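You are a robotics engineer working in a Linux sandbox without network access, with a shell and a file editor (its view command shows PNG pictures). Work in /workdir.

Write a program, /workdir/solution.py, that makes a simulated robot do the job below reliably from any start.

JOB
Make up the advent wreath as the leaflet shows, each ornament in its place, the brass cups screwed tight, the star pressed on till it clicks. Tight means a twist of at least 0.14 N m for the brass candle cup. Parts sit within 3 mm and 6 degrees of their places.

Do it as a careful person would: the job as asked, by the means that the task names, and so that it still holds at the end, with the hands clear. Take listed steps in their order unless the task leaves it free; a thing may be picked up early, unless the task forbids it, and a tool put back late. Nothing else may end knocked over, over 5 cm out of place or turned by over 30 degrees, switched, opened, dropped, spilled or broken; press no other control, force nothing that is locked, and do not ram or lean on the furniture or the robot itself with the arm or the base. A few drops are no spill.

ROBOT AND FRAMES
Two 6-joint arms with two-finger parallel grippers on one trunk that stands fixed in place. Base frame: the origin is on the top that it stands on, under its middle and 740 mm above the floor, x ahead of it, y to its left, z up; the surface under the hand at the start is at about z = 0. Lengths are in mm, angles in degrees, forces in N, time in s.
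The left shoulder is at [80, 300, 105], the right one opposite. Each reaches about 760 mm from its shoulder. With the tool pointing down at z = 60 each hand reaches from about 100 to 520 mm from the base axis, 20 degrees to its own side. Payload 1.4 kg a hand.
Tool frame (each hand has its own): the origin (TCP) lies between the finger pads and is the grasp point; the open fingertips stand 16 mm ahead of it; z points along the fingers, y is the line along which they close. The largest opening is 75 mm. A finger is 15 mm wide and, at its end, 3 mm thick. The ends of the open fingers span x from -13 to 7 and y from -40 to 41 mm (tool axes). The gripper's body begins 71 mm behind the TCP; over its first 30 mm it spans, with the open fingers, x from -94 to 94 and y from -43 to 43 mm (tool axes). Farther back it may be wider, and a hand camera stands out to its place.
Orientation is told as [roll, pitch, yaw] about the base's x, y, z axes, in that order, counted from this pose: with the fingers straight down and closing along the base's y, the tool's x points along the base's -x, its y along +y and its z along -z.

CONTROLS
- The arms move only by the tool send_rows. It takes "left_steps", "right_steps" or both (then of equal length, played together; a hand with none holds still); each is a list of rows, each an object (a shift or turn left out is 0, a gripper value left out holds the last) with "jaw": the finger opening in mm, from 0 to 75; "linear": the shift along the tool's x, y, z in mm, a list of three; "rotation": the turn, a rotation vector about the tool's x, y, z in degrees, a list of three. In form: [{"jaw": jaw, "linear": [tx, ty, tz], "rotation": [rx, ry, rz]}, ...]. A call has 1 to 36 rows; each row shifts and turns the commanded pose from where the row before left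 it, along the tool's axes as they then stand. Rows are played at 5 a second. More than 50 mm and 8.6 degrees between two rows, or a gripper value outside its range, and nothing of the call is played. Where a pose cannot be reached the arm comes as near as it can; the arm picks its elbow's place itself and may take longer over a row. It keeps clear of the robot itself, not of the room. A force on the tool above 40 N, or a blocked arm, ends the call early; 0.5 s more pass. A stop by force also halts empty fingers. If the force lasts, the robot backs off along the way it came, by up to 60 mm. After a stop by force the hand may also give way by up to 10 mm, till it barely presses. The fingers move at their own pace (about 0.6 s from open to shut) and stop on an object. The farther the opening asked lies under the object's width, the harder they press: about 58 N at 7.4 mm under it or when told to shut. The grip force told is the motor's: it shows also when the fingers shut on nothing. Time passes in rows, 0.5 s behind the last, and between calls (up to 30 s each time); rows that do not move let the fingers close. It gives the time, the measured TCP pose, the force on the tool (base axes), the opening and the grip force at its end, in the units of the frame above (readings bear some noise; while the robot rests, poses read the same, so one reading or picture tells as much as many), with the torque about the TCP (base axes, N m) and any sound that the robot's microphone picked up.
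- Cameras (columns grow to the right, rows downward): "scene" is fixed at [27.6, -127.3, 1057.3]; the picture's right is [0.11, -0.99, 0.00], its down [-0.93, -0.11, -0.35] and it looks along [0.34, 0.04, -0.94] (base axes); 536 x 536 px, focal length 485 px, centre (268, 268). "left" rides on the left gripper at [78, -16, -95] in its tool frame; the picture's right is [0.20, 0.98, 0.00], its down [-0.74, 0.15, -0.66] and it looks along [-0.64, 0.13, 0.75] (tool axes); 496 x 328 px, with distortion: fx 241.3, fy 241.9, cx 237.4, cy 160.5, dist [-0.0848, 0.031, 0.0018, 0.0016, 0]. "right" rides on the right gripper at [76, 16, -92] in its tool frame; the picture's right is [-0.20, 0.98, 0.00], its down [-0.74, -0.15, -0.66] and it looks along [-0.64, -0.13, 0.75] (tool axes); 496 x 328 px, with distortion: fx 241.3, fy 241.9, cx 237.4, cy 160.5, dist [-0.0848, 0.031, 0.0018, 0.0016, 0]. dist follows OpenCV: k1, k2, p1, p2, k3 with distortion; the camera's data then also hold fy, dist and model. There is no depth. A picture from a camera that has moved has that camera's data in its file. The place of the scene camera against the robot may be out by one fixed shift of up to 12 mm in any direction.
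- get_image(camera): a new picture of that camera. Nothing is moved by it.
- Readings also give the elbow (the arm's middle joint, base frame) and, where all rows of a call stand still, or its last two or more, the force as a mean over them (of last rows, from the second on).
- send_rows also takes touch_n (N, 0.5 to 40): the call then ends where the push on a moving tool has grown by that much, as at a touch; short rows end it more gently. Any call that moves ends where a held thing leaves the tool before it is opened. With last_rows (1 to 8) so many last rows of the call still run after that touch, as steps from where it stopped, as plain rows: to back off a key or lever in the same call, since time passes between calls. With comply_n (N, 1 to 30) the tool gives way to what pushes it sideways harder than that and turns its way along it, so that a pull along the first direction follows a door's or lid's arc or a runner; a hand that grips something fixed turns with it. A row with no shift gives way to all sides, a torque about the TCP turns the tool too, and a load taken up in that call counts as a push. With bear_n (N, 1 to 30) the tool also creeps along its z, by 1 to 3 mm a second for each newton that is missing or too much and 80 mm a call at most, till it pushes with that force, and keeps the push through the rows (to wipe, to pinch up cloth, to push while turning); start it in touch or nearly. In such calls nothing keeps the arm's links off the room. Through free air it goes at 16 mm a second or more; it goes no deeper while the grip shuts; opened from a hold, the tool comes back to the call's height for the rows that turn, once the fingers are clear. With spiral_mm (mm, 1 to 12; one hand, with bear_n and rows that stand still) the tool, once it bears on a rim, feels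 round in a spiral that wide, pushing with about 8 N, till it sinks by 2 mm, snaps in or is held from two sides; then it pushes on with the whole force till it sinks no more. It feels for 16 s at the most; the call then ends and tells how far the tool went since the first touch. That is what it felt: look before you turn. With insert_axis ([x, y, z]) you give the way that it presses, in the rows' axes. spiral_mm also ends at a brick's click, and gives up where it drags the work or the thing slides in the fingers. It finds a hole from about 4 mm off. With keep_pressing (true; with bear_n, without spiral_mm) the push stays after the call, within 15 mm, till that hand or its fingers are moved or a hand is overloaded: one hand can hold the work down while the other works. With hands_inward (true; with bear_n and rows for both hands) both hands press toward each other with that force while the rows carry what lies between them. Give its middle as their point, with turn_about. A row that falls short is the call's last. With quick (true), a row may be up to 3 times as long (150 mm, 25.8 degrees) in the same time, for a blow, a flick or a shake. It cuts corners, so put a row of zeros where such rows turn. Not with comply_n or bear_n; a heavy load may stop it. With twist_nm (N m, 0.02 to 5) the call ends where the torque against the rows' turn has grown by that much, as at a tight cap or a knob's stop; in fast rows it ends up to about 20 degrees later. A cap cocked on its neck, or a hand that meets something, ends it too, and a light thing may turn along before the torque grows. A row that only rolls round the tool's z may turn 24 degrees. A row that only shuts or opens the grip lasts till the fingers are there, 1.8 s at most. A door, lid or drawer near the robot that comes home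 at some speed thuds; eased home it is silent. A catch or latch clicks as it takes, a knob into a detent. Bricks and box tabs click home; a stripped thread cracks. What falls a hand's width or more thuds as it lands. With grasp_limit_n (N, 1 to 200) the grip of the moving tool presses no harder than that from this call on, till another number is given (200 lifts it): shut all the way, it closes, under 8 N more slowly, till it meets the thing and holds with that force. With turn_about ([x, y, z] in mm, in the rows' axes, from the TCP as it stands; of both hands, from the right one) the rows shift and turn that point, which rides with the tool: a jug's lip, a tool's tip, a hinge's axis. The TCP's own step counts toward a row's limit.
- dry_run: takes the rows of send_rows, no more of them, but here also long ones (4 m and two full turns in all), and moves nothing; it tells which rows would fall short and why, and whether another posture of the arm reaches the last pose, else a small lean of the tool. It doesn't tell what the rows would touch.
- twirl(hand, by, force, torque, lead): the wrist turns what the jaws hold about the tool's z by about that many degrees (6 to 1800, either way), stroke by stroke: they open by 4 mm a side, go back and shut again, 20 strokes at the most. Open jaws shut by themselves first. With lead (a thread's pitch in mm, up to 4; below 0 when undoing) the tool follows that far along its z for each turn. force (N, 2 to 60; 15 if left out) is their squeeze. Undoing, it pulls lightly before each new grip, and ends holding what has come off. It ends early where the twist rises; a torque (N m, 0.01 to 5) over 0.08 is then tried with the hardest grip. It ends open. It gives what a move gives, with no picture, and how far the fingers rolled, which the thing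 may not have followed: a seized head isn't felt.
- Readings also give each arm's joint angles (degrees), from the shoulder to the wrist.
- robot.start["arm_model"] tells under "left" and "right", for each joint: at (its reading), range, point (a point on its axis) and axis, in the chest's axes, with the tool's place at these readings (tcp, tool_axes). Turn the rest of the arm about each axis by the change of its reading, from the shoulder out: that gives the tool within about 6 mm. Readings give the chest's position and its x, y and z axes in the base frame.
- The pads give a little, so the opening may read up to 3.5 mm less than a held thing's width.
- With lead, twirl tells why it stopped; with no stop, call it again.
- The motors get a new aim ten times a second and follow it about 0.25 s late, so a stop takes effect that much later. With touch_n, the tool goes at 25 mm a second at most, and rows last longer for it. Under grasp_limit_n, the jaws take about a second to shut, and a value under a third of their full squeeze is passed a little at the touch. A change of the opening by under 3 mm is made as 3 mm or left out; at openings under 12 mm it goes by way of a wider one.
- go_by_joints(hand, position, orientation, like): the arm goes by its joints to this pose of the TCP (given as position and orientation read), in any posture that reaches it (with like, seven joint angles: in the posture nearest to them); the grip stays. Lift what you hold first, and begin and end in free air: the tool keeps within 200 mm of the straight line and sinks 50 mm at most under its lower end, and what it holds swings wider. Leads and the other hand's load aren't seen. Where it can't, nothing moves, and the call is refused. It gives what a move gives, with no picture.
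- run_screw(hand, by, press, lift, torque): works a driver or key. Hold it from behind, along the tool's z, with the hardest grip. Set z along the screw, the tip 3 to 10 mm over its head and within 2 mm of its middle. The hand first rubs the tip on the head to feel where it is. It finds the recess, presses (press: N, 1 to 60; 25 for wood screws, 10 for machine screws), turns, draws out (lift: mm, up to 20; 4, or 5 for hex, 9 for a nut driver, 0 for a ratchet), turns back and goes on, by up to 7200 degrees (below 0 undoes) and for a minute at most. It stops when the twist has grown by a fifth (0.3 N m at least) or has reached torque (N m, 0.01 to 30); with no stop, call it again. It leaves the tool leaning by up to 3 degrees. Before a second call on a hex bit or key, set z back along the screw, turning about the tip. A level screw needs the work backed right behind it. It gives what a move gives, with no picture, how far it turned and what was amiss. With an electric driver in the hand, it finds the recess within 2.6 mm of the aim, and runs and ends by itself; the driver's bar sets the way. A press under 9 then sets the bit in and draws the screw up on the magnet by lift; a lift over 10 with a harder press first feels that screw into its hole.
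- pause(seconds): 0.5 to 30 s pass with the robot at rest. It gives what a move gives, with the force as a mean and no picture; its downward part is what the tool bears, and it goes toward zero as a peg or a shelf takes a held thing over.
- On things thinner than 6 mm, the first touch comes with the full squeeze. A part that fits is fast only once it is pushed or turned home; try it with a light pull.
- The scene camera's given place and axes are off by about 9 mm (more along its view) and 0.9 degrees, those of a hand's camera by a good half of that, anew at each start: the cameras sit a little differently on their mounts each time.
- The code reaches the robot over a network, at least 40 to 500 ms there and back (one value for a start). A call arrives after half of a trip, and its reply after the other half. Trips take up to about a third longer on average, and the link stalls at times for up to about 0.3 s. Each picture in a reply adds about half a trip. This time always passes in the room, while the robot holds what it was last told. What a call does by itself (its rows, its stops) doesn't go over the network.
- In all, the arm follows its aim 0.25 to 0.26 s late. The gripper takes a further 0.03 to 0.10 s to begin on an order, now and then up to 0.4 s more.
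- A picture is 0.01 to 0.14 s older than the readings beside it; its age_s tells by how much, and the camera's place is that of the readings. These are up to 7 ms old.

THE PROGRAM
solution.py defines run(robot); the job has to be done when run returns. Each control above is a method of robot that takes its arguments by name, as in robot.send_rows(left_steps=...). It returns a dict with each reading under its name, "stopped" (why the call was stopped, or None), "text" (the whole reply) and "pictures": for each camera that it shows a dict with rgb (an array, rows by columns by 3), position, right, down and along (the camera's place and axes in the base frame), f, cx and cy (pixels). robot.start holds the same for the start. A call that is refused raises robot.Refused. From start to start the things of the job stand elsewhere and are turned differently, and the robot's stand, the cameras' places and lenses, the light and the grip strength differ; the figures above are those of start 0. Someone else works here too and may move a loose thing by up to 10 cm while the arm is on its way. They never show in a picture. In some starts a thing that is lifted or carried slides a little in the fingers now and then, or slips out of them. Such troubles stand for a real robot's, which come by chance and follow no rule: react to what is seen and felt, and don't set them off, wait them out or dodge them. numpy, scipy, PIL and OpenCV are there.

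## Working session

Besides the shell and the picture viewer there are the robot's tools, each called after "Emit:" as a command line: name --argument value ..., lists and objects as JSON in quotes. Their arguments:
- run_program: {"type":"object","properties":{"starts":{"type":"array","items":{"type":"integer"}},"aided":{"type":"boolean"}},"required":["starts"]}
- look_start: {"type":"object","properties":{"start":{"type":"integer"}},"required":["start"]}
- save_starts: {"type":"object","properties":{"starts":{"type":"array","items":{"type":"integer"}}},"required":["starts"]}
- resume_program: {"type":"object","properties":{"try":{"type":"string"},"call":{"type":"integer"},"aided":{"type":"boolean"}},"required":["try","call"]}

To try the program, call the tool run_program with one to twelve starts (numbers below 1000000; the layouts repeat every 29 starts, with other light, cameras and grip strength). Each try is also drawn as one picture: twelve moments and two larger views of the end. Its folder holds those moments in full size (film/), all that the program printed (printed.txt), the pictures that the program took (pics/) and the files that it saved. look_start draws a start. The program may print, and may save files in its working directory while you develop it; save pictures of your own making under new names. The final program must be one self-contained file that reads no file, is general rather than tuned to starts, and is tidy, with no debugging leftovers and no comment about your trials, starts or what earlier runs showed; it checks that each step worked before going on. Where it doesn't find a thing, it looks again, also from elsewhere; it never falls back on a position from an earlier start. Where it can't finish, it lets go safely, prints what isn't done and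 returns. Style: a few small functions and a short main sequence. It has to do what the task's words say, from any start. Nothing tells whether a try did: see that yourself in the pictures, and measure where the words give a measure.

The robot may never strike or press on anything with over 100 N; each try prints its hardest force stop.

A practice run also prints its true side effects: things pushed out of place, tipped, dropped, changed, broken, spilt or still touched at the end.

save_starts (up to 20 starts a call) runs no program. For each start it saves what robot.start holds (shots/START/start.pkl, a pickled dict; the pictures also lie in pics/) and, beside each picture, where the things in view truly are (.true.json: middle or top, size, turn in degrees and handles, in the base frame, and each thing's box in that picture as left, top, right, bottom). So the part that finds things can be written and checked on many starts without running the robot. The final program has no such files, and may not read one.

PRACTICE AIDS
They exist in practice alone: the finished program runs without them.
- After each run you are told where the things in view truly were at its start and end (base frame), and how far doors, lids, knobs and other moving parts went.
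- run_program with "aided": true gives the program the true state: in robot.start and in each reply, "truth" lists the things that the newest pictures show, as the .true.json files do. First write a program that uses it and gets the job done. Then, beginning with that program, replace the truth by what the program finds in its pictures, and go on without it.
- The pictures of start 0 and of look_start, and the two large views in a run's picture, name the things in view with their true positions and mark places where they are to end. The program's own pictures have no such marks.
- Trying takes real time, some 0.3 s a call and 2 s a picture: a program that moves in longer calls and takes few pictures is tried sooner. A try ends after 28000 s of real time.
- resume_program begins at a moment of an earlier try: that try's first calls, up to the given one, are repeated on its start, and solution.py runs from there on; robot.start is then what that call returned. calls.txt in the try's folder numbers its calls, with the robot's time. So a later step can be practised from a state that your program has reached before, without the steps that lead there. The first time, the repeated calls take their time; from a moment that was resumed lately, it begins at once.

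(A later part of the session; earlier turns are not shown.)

Emit:
run_program --starts '[100,101,102,103,104,105,106,107,108,109,110,111]'

```text
start 100: the program ran to its end; ended at 2008 s after 1070 calls; force stops 0; side effects: none; picture: runs/036_start100/film.png
truly, at the start (base frame, mm): wreath base middle [349.0, 53.0, 21.0], turned -87.0 degrees; red advent candle middle [405.0, 385.0, 58.0], turned -90.0 degrees; red advent candle middle [405.0, 335.0, 58.0], turned -90.0 degrees; red advent candle middle [405.0, 285.0, 58.0], turned -90.0 degrees; red advent candle middle [405.0, 235.0, 58.0], turned -90.0 degrees; pink rose pick middle [324.0, -276.0, 33.0], turned -90.0 degrees; gold bauble pick middle [489.0, -223.0, 28.0], turned -71.0 degrees; pine cone pick middle [338.0, -388.0, 31.0], turned -36.0 degrees; blue bauble pick middle [407.0, -345.0, 36.0], turned 11.0 degrees; tall wooden fir middle [512.0, -300.0, 57.0], turned -51.0 degrees; brass candle cup middle [231.0, 346.0, 15.0], turned 99.0 degrees; brass candle cup middle [315.0, 309.0, 23.0], turned 94.0 degrees; brass candle cup middle [216.0, 431.0, 15.0], turned -97.0 degrees; brass candle cup middle [519.0, 375.0, 15.0], turned 48.0 degrees; tree star middle [473.0, -139.0, 6.0], turned -81.0 degrees; candle board middle [365.0, 310.0, 13.0], turned -90.0 degrees
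truly, at the end (base frame, mm): wreath base middle [349.0, 53.0, 21.0], turned -88.0 degrees; red advent candle middle [304.0, 104.0, 95.0], turned -137.0 degrees; red advent candle middle [408.0, 108.0, 95.0], turned 173.0 degrees; red advent candle middle [308.0, -1.0, 95.0], turned 145.0 degrees; red advent candle middle [413.0, 4.0, 95.0], turned -164.0 degrees; pink rose pick middle [283.0, 49.0, 41.0], turned -97.0 degrees; gold bauble pick middle [361.0, -20.0, 44.0], turned -20.0 degrees; pine cone pick middle [433.0, 57.0, 47.0], turned 114.0 degrees; blue bauble pick middle [355.0, 127.0, 44.0], turned -37.0 degrees; tall wooden fir middle [359.0, 54.0, 73.0], turned -33.0 degrees; brass candle cup middle [408.0, 108.0, 49.0], turned 114.0 degrees; brass candle cup middle [308.0, -1.0, 49.0], turned -34.0 degrees; brass candle cup middle [413.0, 4.0, 49.0], turned -110.0 degrees; brass candle cup middle [304.0, 104.0, 49.0], turned -37.0 degrees; tree star middle [359.0, 54.0, 140.0], turned 92.0 degrees; candle board middle [365.0, 310.0, 13.0], turned -90.0 degrees
The wreath is made up.

start 101: the program ran to its end; ended at 1962 s after 951 calls; force stops 0; side effects: none; picture: runs/036_start101/film.png
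truly, at the start (base frame, mm): wreath base middle [327.0, 108.0, 21.0], turned -90.0 degrees; red advent candle middle [406.0, 441.0, 58.0], turned -88.0 degrees; red advent candle middle [407.0, 391.0, 58.0], turned -88.0 degrees; red advent candle middle [409.0, 342.0, 58.0], turned -88.0 degrees; red advent candle middle [410.0, 292.0, 58.0], turned -88.0 degrees; pink rose pick middle [485.0, -302.0, 24.0], turned -127.0 degrees; gold bauble pick middle [489.0, -222.0, 28.0], turned 135.0 degrees; pine cone pick middle [381.0, -322.0, 39.0], turned -120.0 degrees; blue bauble pick middle [316.0, -196.0, 36.0], turned -90.0 degrees; tall wooden fir middle [467.0, -77.0, 57.0], turned 178.0 degrees; brass candle cup middle [294.0, 484.0, 19.0], turned 154.0 degrees; brass candle cup middle [202.0, 337.0, 15.0], turned -117.0 degrees; brass candle cup middle [228.0, 461.0, 15.0], turned -174.0 degrees; brass candle cup middle [507.0, 434.0, 15.0], turned 177.0 degrees; tree star middle [481.0, -151.0, 6.0], turned -149.0 degrees; trimmings board middle [356.0, -221.0, 13.0], turned -90.0 degrees
truly, at the end (base frame, mm): wreath base middle [327.0, 109.0, 21.0], turned -90.0 degrees; red advent candle middle [284.0, 161.0, 95.0], turned -115.0 degrees; red advent candle middle [388.0, 161.0, 95.0], turned 151.0 degrees; red advent candle middle [284.0, 56.0, 95.0], turned 150.0 degrees; red advent candle middle [388.0, 56.0, 95.0], turned 174.0 degrees; pink rose pick middle [262.0, 107.0, 41.0], turned -51.0 degrees; gold bauble pick middle [336.0, 34.0, 44.0], turned -175.0 degrees; pine cone pick middle [410.0, 108.0, 47.0], turned 116.0 degrees; blue bauble pick middle [336.0, 183.0, 44.0], turned -92.0 degrees; tall wooden fir middle [336.0, 108.0,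 73.0], turned 122.0 degrees; brass candle cup middle [388.0, 161.0, 49.0], turned 86.0 degrees; brass candle cup middle [284.0, 56.0, 49.0], turned 139.0 degrees; brass candle cup middle [388.0, 56.0, 49.0], turned 145.0 degrees; brass candle cup middle [284.0, 161.0, 49.0], turned -11.0 degrees; tree star middle [336.0, 108.0, 140.0], turned 90.0 degrees; trimmings board middle [356.0, -221.0, 13.0], turned -90.0 degrees
The wreath is made up.

start 102: the program ran to its end; ended at 1951 s after 881 calls; force stops 0; side effects: none; picture: runs/036_start102/film.png
truly, at the start (base frame, mm): wreath base middle [362.0, 22.0, 21.0], turned -89.0 degrees; red advent candle middle [405.0, 385.0, 58.0], turned -90.0 degrees; red advent candle middle [405.0, 335.0, 58.0], turned -90.0 degrees; red advent candle middle [405.0, 285.0, 58.0], turned -90.0 degrees; red advent candle middle [405.0, 235.0, 58.0], turned -90.0 degrees; pink rose pick middle [324.0, -276.0, 33.0], turned -90.0 degrees; pine cone pick middle [325.0, -325.0, 39.0], turned -90.0 degrees; blue bauble pick middle [489.0, -244.0, 28.0], turned -92.0 degrees; tall wooden fir middle [499.0, -347.0, 57.0], turned -130.0 degrees; brass candle cup middle [325.0, 385.0, 23.0], turned -90.0 degrees; brass candle cup middle [230.0, 393.0, 15.0], turned -119.0 degrees; brass candle cup middle [300.0, 281.0, 23.0], turned -15.0 degrees; brass candle cup middle [502.0, 460.0, 15.0], turned -148.0 degrees; tree star middle [455.0, -153.0, 11.0], turned 113.0 degrees; trimmings board middle [365.0, -250.0, 13.0], turned -90.0 degrees; candle board middle [365.0, 310.0, 13.0], turned -90.0 degrees
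truly, at the end (base frame, mm): wreath base middle [362.0, 22.0, 21.0], turned -89.0 degrees; red advent candle middle [318.0, 73.0, 95.0], turned -140.0 degrees; red advent candle middle [422.0, 75.0, 95.0], turned 162.0 degrees; red advent candle middle [320.0, -31.0, 95.0], turned 144.0 degrees; red advent candle middle [424.0, -29.0, 95.0], turned 176.0 degrees; pink rose pick middle [296.0, 20.0, 41.0], turned -101.0 degrees; gold bauble pick middle [373.0, -52.0, 44.0], turned -82.0 degrees; pine cone pick middle [446.0, 24.0, 47.0], turned -76.0 degrees; blue bauble pick middle [370.0, 96.0, 44.0], turned -157.0 degrees; tall wooden fir middle [371.0, 22.0, 73.0], turned -103.0 degrees; brass candle cup middle [320.0, -31.0, 49.0], turned 141.0 degrees; brass candle cup middle [423.0, 75.0, 49.0], turned -129.0 degrees; brass candle cup middle [318.0, 73.0, 49.0], turned 2.0 degrees; brass candle cup middle [425.0, -30.0, 49.0], turned 175.0 degrees; tree star middle [371.0, 22.0, 140.0], turned 91.0 degrees; candle board middle [365.0, 310.0, 13.0], turned -90.0 degrees
The wreath is made up.

start 103: the program ran to its end; ended at 1729 s after 847 calls; force stops 0; side effects: none; picture: runs/036_start103/film.png
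truly, at the start (base frame, mm): wreath base middle [330.0, 30.0, 21.0], turned -88.0 degrees; red advent candle middle [405.0, 385.0, 58.0], turned -90.0 degrees; red advent candle middle [405.0, 335.0, 58.0], turned -90.0 degrees; red advent candle middle [405.0, 285.0, 58.0], turned -90.0 degrees; red advent candle middle [405.0, 235.0, 58.0], turned -90.0 degrees; pink rose pick middle [324.0, -276.0, 33.0], turned -90.0 degrees; gold bauble pick middle [523.0, -263.0, 28.0], turned 107.0 degrees; pine cone pick middle [470.0, -366.0, 31.0], turned 131.0 degrees; blue bauble pick middle [485.0, -144.0, 28.0], turned 137.0 degrees; tall wooden fir middle [405.0, -210.0, 65.0], turned -90.0 degrees; brass candle cup middle [321.0, 450.0, 15.0], turned -50.0 degrees; brass candle cup middle [218.0, 337.0, 15.0], turned -57.0 degrees; brass candle cup middle [281.0, 290.0, 23.0], turned 175.0 degrees; brass candle cup middle [509.0, 316.0, 15.0], turned 38.0 degrees; tree star middle [408.0, -354.0, 12.0], turned 157.0 degrees; trimmings board middle [365.0, -250.0, 13.0], turned -90.0 degrees
truly, at the end (base frame, mm): wreath base middle [330.0, 30.0, 21.0], turned -88.0 degrees; red advent candle middle [393.0, -19.0, 95.0], turned -63.0 degrees; red advent candle middle [289.0, -24.0, 95.0], turned -70.0 degrees; red advent candle middle [389.0, 85.0, 95.0], turned -54.0 degrees; red advent candle middle [284.0, 81.0, 95.0], turned -114.0 degrees; pink rose pick middle [264.0, 27.0, 41.0], turned -87.0 degrees; gold bauble pick middle [342.0, -43.0, 44.0], turned 166.0 degrees; pine cone pick middle [413.0, 33.0, 47.0], turned -123.0 degrees; blue bauble pick middle [336.0, 104.0, 44.0], turned 60.0 degrees; tall wooden fir middle [339.0, 31.0, 73.0], turned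 -142.0 degrees; brass candle cup middle [394.0, -19.0, 49.0], turned -126.0 degrees; brass candle cup middle [389.0, 85.0, 49.0], turned -143.0 degrees; brass candle cup middle [289.0, -24.0, 49.0], turned 132.0 degrees; brass candle cup middle [285.0, 81.0, 49.0], turned -69.0 degrees; tree star middle [339.0, 31.0, 140.0], turned 92.0 degrees; trimmings board middle [365.0, -250.0, 13.0], turned -90.0 degrees
The wreath is made up.

start 104: the program ran to its end; ended at 2965 s after 1163 calls; force stops 0; side effects: none; picture: runs/036_start104/film.png
truly, at the start (base frame, mm): wreath base middle [337.0, -106.0, 21.0], turned -92.0 degrees; red advent candle middle [405.0, 235.0, 58.0], turned -90.0 degrees; red advent candle middle [405.0, 185.0, 58.0], turned -90.0 degrees; red advent candle middle [405.0, 135.0, 58.0], turned -90.0 degrees; red advent candle middle [405.0, 85.0, 58.0], turned -90.0 degrees; gold bauble pick middle [413.0, -488.0, 36.0], turned 47.0 degrees; pine cone pick middle [393.0, -552.0, 31.0], turned 83.0 degrees; blue bauble pick middle [325.0, -375.0, 36.0], turned -90.0 degrees; tall wooden fir middle [505.0, -386.0, 57.0], turned 155.0 degrees; brass candle cup middle [317.0, 285.0, 18.0], turned -3.0 degrees; brass candle cup middle [210.0, 238.0, 15.0], turned 143.0 degrees; brass candle cup middle [248.0, 150.0, 15.0], turned 96.0 degrees; brass candle cup middle [463.0, 150.0, 19.0], turned -118.0 degrees; tree star middle [529.0, -468.0, 6.0], turned 164.0 degrees; candle board middle [365.0, 160.0, 13.0], turned -90.0 degrees; trimmings board middle [365.0, -400.0, 13.0], turned -90.0 degrees
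truly, at the end (base frame, mm): wreath base middle [337.0, -106.0, 21.0], turned -92.0 degrees; red advent candle middle [405.0, 235.0, 58.0], turned -90.0 degrees; red advent candle middle [405.0, 185.0, 58.0], turned -90.0 degrees; red advent candle middle [405.0, 135.0, 58.0], turned -90.0 degrees; red advent candle middle [405.0, 85.0, 58.0], turned -90.0 degrees; pink rose pick middle [324.0, -426.0, 33.0], turned -90.0 degrees; gold bauble pick middle [413.0, -488.0, 36.0], turned 47.0 degrees; pine cone pick middle [393.0, -552.0, 31.0], turned 83.0 degrees; blue bauble pick middle [325.0, -375.0, 36.0], turned -90.0 degrees; tall wooden fir middle [346.0, -106.0, 73.0], turned -148.0 degrees; brass candle cup middle [293.0, -157.0, 49.0], turned -124.0 degrees; brass candle cup middle [397.0, -160.0, 49.0], turned 47.0 degrees; tree star middle [583.0, -436.0, 6.0], turned 172.0 degrees; trimmings board middle [365.0, -400.0, 13.0], turned -90.0 degrees; candle board middle [365.0, 160.0, 13.0], turned -90.0 degrees; advent wreath leaflet middle [633.0, -120.0, 133.0], turned -90.0 degrees
Stopped: no star is to be found. Not done: star in seat 8, blue in seat 2, cone in seat 0, rose in seat 4, gold in seat 6, candle in seat 7, candle in seat 5, candle in seat 1, candle in seat 3

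start 105: the program ran to its end; ended at 1776 s after 828 calls; force stops 0; side effects: none; picture: runs/036_start105/film.png
truly, at the start (base frame, mm): wreath base middle [312.0, -112.0, 21.0], turned -99.0 degrees; red advent candle middle [355.0, 235.0, 58.0], turned -90.0 degrees; red advent candle middle [355.0, 185.0, 58.0], turned -90.0 degrees; red advent candle middle [355.0, 135.0, 58.0], turned -90.0 degrees; pink rose pick middle [274.0, -426.0, 33.0], turned -90.0 degrees; gold bauble pick middle [317.0, -542.0, 28.0], turned -57.0 degrees; pine cone pick middle [439.0, -517.0, 31.0], turned 55.0 degrees; blue bauble pick middle [275.0, -375.0, 36.0], turned -90.0 degrees; tall wooden fir middle [355.0, -360.0, 65.0], turned -90.0 degrees; brass candle cup middle [161.0, 260.0, 15.0], turned 167.0 degrees; brass candle cup middle [165.0, 174.0, 15.0], turned 103.0 degrees; brass candle cup middle [227.0, 306.0, 15.0], turned 75.0 degrees; brass candle cup middle [278.0, 145.0, 23.0], turned 7.0 degrees; tree star middle [426.0, -322.0, 6.0], turned 148.0 degrees; trimmings board middle [315.0, -400.0, 13.0], turned -90.0 degrees; candle board middle [315.0, 160.0, 13.0], turned -90.0 degrees
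truly, at the end (base frame, mm): wreath base middle [312.0, -112.0, 21.0], turned -99.0 degrees; red advent candle middle [381.0, -70.0, 95.0], turned -62.0 degrees; red advent candle middle [278.0, -53.0, 95.0], turned -130.0 degrees; red advent candle middle [260.0, -156.0, 95.0], turned -122.0 degrees; red advent candle middle [364.0, -174.0, 95.0], turned -153.0 degrees; pink rose pick middle [250.0, -100.0, 41.0], turned 69.0 degrees; gold bauble pick middle [309.0, -186.0, 44.0], turned 114.0 degrees; pine cone pick middle [394.0, -126.0, 47.0], turned 167.0 degrees; blue bauble pick middle [333.0, -40.0, 44.0], turned 37.0 degrees; tall wooden fir middle [320.0, -113.0, 73.0], turned 64.0 degrees; brass candle cup middle [278.0, -53.0, 49.0], turned -158.0 degrees; brass candle cup middle [364.0, -173.0, 49.0], turned 56.0 degrees; brass candle cup middle [381.0, -70.0, 49.0], turned -44.0 degrees; brass candle cup middle [261.0, -156.0, 49.0], turned -50.0 degrees; tree star middle [320.0, -113.0, 140.0], turned -99.0 degrees; trimmings board middle [315.0, -400.0, 13.0], turned -90.0 degrees
The wreath is made up.

start 106: the program ran to its end; ended at 1938 s after 870 calls; force stops 0; side effects: none; picture: runs/036_start106/film.png
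truly, at the start (base frame, mm): wreath base middle [294.0, 100.0, 21.0], turned -91.0 degrees; red advent candle middle [355.0, 435.0, 58.0], turned -90.0 degrees; red advent candle middle [355.0, 385.0, 58.0], turned -90.0 degrees; red advent candle middle [355.0, 335.0, 58.0], turned -90.0 degrees; red advent candle middle [355.0, 285.0, 58.0], turned -90.0 degrees; pink rose pick middle [449.0, -120.0, 24.0], turned -15.0 degrees; gold bauble pick middle [324.0, -344.0, 28.0], turned 3.0 degrees; pine cone pick middle [461.0, -213.0, 31.0], turned 44.0 degrees; blue bauble pick middle [275.0, -175.0, 36.0], turned -90.0 degrees; tall wooden fir middle [355.0, -160.0, 65.0], turned -90.0 degrees; brass candle cup middle [179.0, 413.0, 15.0], turned 108.0 degrees; brass candle cup middle [272.0, 457.0, 23.0], turned 164.0 degrees; brass candle cup middle [217.0, 331.0, 15.0], turned 15.0 degrees; brass candle cup middle [450.0, 409.0, 15.0], turned -176.0 degrees; tree star middle [373.0, -318.0, 9.0], turned 105.0 degrees; trimmings board middle [315.0, -200.0, 13.0], turned -90.0 degrees
truly, at the end (base frame, mm): wreath base middle [294.0, 100.0, 21.0], turned -91.0 degrees; red advent candle middle [253.0, 153.0, 95.0], turned -165.0 degrees; red advent candle middle [357.0, 150.0, 95.0], turned 161.0 degrees; red advent candle middle [250.0, 49.0, 95.0], turned 139.0 degrees; red advent candle middle [354.0, 46.0, 95.0], turned 159.0 degrees; pink rose pick middle [228.0, 99.0, 41.0], turned -68.0 degrees; gold bauble pick middle [301.0, 26.0, 44.0], turned 39.0 degrees; pine cone pick middle [377.0, 97.0, 47.0], turned 128.0 degrees; blue bauble pick middle [305.0, 173.0, 44.0], turned -86.0 degrees; tall wooden fir middle [303.0, 100.0, 73.0], turned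 -85.0 degrees; brass candle cup middle [357.0, 150.0, 49.0], turned 103.0 degrees; brass candle cup middle [354.0, 46.0, 49.0], turned 66.0 degrees; brass candle cup middle [252.0, 153.0, 49.0], turned -83.0 degrees; brass candle cup middle [250.0, 48.0, 49.0], turned 62.0 degrees; tree star middle [303.0, 100.0, 140.0], turned 89.0 degrees; candle board middle [315.0, 360.0, 13.0], turned -90.0 degrees
The wreath is made up.

start 107: the program ran to its end; ended at 2323 s after 930 calls; force stops 0; side effects: none; picture: runs/036_start107/film.png
truly, at the start (base frame, mm): wreath base middle [296.0, -7.0, 21.0], turned -97.0 degrees; red advent candle middle [355.0, 335.0, 58.0], turned -90.0 degrees; red advent candle middle [355.0, 285.0, 58.0], turned -90.0 degrees; red advent candle middle [355.0, 235.0, 58.0], turned -90.0 degrees; red advent candle middle [355.0, 185.0, 58.0], turned -90.0 degrees; gold bauble pick middle [423.0, -184.0, 28.0], turned -88.0 degrees; blue bauble pick middle [420.0, -267.0, 28.0], turned -157.0 degrees; tall wooden fir middle [476.0, -370.0, 57.0], turned 132.0 degrees; brass candle cup middle [160.0, 331.0, 15.0], turned -114.0 degrees; brass candle cup middle [165.0, 250.0, 15.0], turned 40.0 degrees; brass candle cup middle [275.0, 235.0, 23.0], turned -90.0 degrees; brass candle cup middle [447.0, 243.0, 15.0], turned -134.0 degrees; tree star middle [276.0, -438.0, 6.0], turned -172.0 degrees; candle board middle [315.0, 260.0, 13.0], turned -90.0 degrees; trimmings board middle [307.0, -289.0, 13.0], turned -89.0 degrees; advent wreath leaflet middle [583.0, -20.0, 133.0], turned -90.0 degrees
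truly, at the end (base frame, mm): wreath base middle [296.0, -7.0, 21.0], turned -97.0 degrees; red advent candle middle [351.0, -66.0, 95.0], turned -68.0 degrees; red advent candle middle [247.0, -53.0, 95.0], turned -73.0 degrees; red advent candle middle [363.0, 37.0, 95.0], turned -13.0 degrees; red advent candle middle [259.0, 50.0, 95.0], turned -147.0 degrees; pink rose pick middle [234.0, 1.0, 41.0], turned 72.0 degrees; gold bauble pick middle [296.0, -82.0, 44.0], turned -148.0 degrees; pine cone pick middle [379.0, -17.0, 47.0], turned -77.0 degrees; blue bauble pick middle [314.0, 66.0, 44.0], turned 131.0 degrees; tall wooden fir middle [305.0, -7.0, 73.0], turned 168.0 degrees; brass candle cup middle [260.0, 50.0, 49.0], turned -1.0 degrees; brass candle cup middle [364.0, 38.0, 49.0], turned -141.0 degrees; brass candle cup middle [247.0, -54.0, 49.0], turned -65.0 degrees; brass candle cup middle [351.0, -66.0, 49.0], turned 109.0 degrees; tree star middle [305.0, -7.0, 140.0], turned 83.0 degrees; trimmings board middle [307.0, -289.0, 13.0], turned -88.0 degrees
The wreath is made up.

start 108: the program ran to its end; ended at 1699 s after 835 calls; force stops 0; side effects: none; picture: runs/036_start108/film.png
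truly, at the start (base frame, mm): wreath base middle [295.0, 43.0, 21.0], turned -90.0 degrees; red advent candle middle [355.0, 385.0, 58.0], turned -90.0 degrees; red advent candle middle [355.0, 335.0, 58.0], turned -90.0 degrees; red advent candle middle [355.0, 285.0, 58.0], turned -90.0 degrees; red advent candle middle [355.0, 235.0, 58.0], turned -90.0 degrees; pink rose pick middle [268.0, -260.0, 33.0], turned -92.0 degrees; gold bauble pick middle [473.0, -294.0, 28.0], turned 161.0 degrees; pine cone pick middle [335.0, -402.0, 31.0], turned 93.0 degrees; blue bauble pick middle [419.0, -282.0, 28.0], turned -17.0 degrees; tall wooden fir middle [445.0, -196.0, 57.0], turned -70.0 degrees; brass candle cup middle [264.0, 418.0, 23.0], turned -171.0 degrees; brass candle cup middle [179.0, 294.0, 15.0], turned 17.0 degrees; brass candle cup middle [191.0, 412.0, 15.0], turned -9.0 degrees; brass candle cup middle [434.0, 321.0, 15.0], turned -19.0 degrees; tree star middle [441.0, -125.0, 6.0], turned -88.0 degrees; candle board middle [315.0, 310.0, 13.0], turned -90.0 degrees
truly, at the end (base frame, mm): wreath base middle [295.0, 43.0, 21.0], turned -90.0 degrees; red advent candle middle [357.0, -9.0, 95.0], turned -57.0 degrees; red advent candle middle [253.0, -10.0, 95.0], turned -85.0 degrees; red advent candle middle [357.0, 95.0, 95.0], turned -59.0 degrees; red advent candle middle [252.0, 95.0, 95.0], turned -128.0 degrees; pink rose pick middle [229.0, 41.0, 41.0], turned -101.0 degrees; gold bauble pick middle [305.0, -31.0, 44.0], turned -147.0 degrees; pine cone pick middle [379.0, 43.0, 47.0], turned 175.0 degrees; blue bauble pick middle [304.0, 116.0, 44.0], turned 22.0 degrees; tall wooden fir middle [305.0, 43.0, 73.0], turned 36.0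 degrees; brass candle cup middle [357.0, -9.0, 49.0], turned 107.0 degrees; brass candle cup middle [252.0, 95.0, 49.0], turned 26.0 degrees; brass candle cup middle [253.0, -10.0, 49.0], turned -167.0 degrees; brass candle cup middle [357.0, 95.0, 49.0], turned -128.0 degrees; tree star middle [305.0, 43.0, 140.0], turned -90.0 degrees; candle board middle [315.0, 310.0, 13.0], turned -90.0 degrees
The wreath is made up.

start 109: the program ran to its end; ended at 1609 s after 775 calls; force stops 0; side effects: none; picture: runs/036_start109/film.png
truly, at the start (base frame, mm): wreath base middle [294.0, 85.0, 21.0], turned -86.0 degrees; red advent candle middle [355.0, 435.0, 58.0], turned -90.0 degrees; red advent candle middle [355.0, 385.0, 58.0], turned -90.0 degrees; red advent candle middle [355.0, 335.0, 58.0], turned -90.0 degrees; red advent candle middle [355.0, 285.0, 58.0], turned -90.0 degrees; pink rose pick middle [472.0, -273.0, 24.0], turned -110.0 degrees; pine cone pick middle [295.0, -351.0, 31.0], turned -56.0 degrees; tall wooden fir middle [448.0, -185.0, 57.0], turned -45.0 degrees; brass candle cup middle [219.0, 386.0, 19.0], turned -91.0 degrees; brass candle cup middle [275.0, 335.0, 23.0], turned -90.0 degrees; brass candle cup middle [275.0, 285.0, 23.0], turned -90.0 degrees; tree star middle [355.0, -240.0, 26.0], turned -90.0 degrees; candle board middle [315.0, 360.0, 13.0], turned -90.0 degrees; trimmings board middle [315.0, -200.0, 13.0], turned -90.0 degrees; advent wreath leaflet middle [577.0, 97.0, 133.0], turned -90.0 degrees; goods board middle [325.0, -420.0, -281.0], turned -90.0 degrees
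truly, at the end (base frame, mm): wreath base middle [294.0, 85.0, 21.0], turned -86.0 degrees; red advent candle middle [248.0, 135.0, 95.0], turned -174.0 degrees; red advent candle middle [352.0, 141.0, 95.0], turned 172.0 degrees; red advent candle middle [254.0, 30.0, 95.0], turned 141.0 degrees; red advent candle middle [359.0, 37.0, 95.0], turned 176.0 degrees; pink rose pick middle [229.0, 79.0, 41.0], turned -42.0 degrees; gold bauble pick middle [308.0, 12.0, 44.0], turned -89.0 degrees; pine cone pick middle [377.0, 91.0, 47.0], turned -2.0 degrees; blue bauble pick middle [298.0, 160.0, 44.0], turned -105.0 degrees; tall wooden fir middle [303.0, 86.0, 73.0], turned -53.0 degrees; brass candle cup middle [248.0, 135.0, 49.0], turned 139.0 degrees; brass candle cup middle [359.0, 37.0, 49.0], turned 27.0 degrees; brass candle cup middle [352.0, 141.0, 49.0], turned 154.0 degrees; brass candle cup middle [254.0, 30.0, 49.0], turned -66.0 degrees; tree star middle [303.0, 86.0, 140.0], turned -86.0 degrees; candle board middle [315.0, 360.0, 13.0], turned -90.0 degrees
The wreath is made up.

start 110: the program ran to its end; ended at 1654 s after 799 calls; force stops 0; side effects: none; picture: runs/036_start110/film.png
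truly, at the start (base frame, mm): wreath base middle [268.0, -102.0, 21.0], turned -84.0 degrees; red advent candle middle [355.0, 235.0, 58.0], turned -90.0 degrees; red advent candle middle [355.0, 185.0, 58.0], turned -90.0 degrees; red advent candle middle [355.0, 135.0, 58.0], turned -90.0 degrees; red advent candle middle [355.0, 85.0, 58.0], turned -90.0 degrees; pink rose pick middle [445.0, -291.0, 24.0], turned -115.0 degrees; gold bauble pick middle [275.0, -325.0, 36.0], turned -90.0 degrees; pine cone pick middle [463.0, -532.0, 31.0], turned 14.0 degrees; blue bauble pick middle [275.0, -375.0, 36.0], turned -90.0 degrees; tall wooden fir middle [355.0, -360.0, 65.0], turned -90.0 degrees; brass candle cup middle [152.0, 237.0, 15.0], turned 22.0 degrees; brass candle cup middle [196.0, 298.0, 15.0], turned 0.0 degrees; brass candle cup middle [170.0, 146.0, 15.0], turned 151.0 degrees; brass candle cup middle [275.0, 85.0, 23.0], turned -90.0 degrees; tree star middle [408.0, -398.0, 11.0], turned 66.0 degrees; trimmings board middle [315.0, -400.0, 13.0], turned -90.0 degrees
truly, at the end (base frame, mm): wreath base middle [268.0, -102.0, 21.0], turned -84.0 degrees; red advent candle middle [324.0, -44.0, 95.0], turned -76.0 degrees; red advent candle middle [219.0, -54.0, 95.0], turned -129.0 degrees; red advent candle middle [230.0, -158.0, 95.0], turned -111.0 degrees; red advent candle middle [334.0, -148.0, 95.0], turned -151.0 degrees; pink rose pick middle [204.0, -110.0, 41.0], turned -27.0 degrees; gold bauble pick middle [284.0, -175.0, 44.0], turned 93.0 degrees; pine cone pick middle [351.0, -95.0, 47.0], turned 142.0 degrees; blue bauble pick middle [270.0, -28.0, 44.0], turned -127.0 degrees; tall wooden fir middle [277.0, -101.0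, 73.0], turned -118.0 degrees; brass candle cup middle [220.0, -54.0, 49.0], turned -173.0 degrees; brass candle cup middle [324.0, -44.0, 49.0], turned -96.0 degrees; brass candle cup middle [230.0, -158.0, 49.0], turned 112.0 degrees; brass candle cup middle [334.0, -148.0, 49.0], turned -158.0 degrees; tree star middle [277.0, -101.0, 140.0], turned 96.0 degrees; trimmings board middle [315.0, -400.0, 13.0], turned -90.0 degrees
The wreath is made up.

start 111: the program ran to its end; ended at 1913 s after 825 calls; force stops 0; side effects: none; picture: runs/036_start111/film.png
truly, at the start (base frame, mm): wreath base middle [354.0, 39.0, 21.0], turned -94.0 degrees; red advent candle middle [405.0, 385.0, 58.0], turned -90.0 degrees; red advent candle middle [405.0, 335.0, 58.0], turned -90.0 degrees; red advent candle middle [405.0, 285.0, 58.0], turned -90.0 degrees; red advent candle middle [405.0, 235.0, 58.0], turned -90.0 degrees; pink rose pick middle [324.0, -276.0, 33.0], turned -90.0 degrees; pine cone pick middle [493.0, -157.0, 31.0], turned -53.0 degrees; blue bauble pick middle [523.0, -279.0, 28.0], turned 38.0 degrees; tall wooden fir middle [554.0, -368.0, 17.0], turned -72.0 degrees; brass candle cup middle [298.0, 430.0, 19.0], turned 25.0 degrees; brass candle cup middle [225.0, 281.0, 15.0], turned 10.0 degrees; brass candle cup middle [200.0, 345.0, 15.0], turned -140.0 degrees; brass candle cup middle [484.0, 243.0, 15.0], turned 132.0 degrees; tree star middle [507.0, -218.0, 6.0], turned -177.0 degrees; candle board middle [365.0, 310.0, 13.0], turned -90.0 degrees; trimmings board middle [365.0, -250.0, 13.0], turned -90.0 degrees
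truly, at the end (base frame, mm): wreath base middle [354.0, 39.0, 21.0], turned -94.0 degrees; red advent candle middle [315.0, 94.0, 95.0], turned -139.0 degrees; red advent candle middle [419.0, 86.0, 95.0], turned 166.0 degrees; red advent candle middle [308.0, -11.0, 95.0], turned 130.0 degrees; red advent candle middle [412.0, -18.0, 95.0], turned 167.0 degrees; pink rose pick middle [288.0, 42.0, 41.0], turned -105.0 degrees; gold bauble pick middle [359.0, -36.0, 44.0], turned -98.0 degrees; pine cone pick middle [437.0, 33.0, 47.0], turned 27.0 degrees; blue bauble pick middle [368.0, 112.0, 44.0], turned -4.0 degrees; tall wooden fir middle [363.0, 38.0, 73.0], turned 127.0 degrees; brass candle cup middle [315.0, 94.0, 49.0], turned -34.0 degrees; brass candle cup middle [308.0, -11.0, 49.0], turned -79.0 degrees; brass candle cup middle [419.0, 87.0, 49.0], turned 110.0 degrees; brass candle cup middle [412.0, -18.0, 49.0], turned 64.0 degrees; tree star middle [363.0, 38.0, 140.0], turned 86.0 degrees; candle board middle [365.0, 310.0, 13.0], turned -90.0 degrees
The wreath is made up.
```

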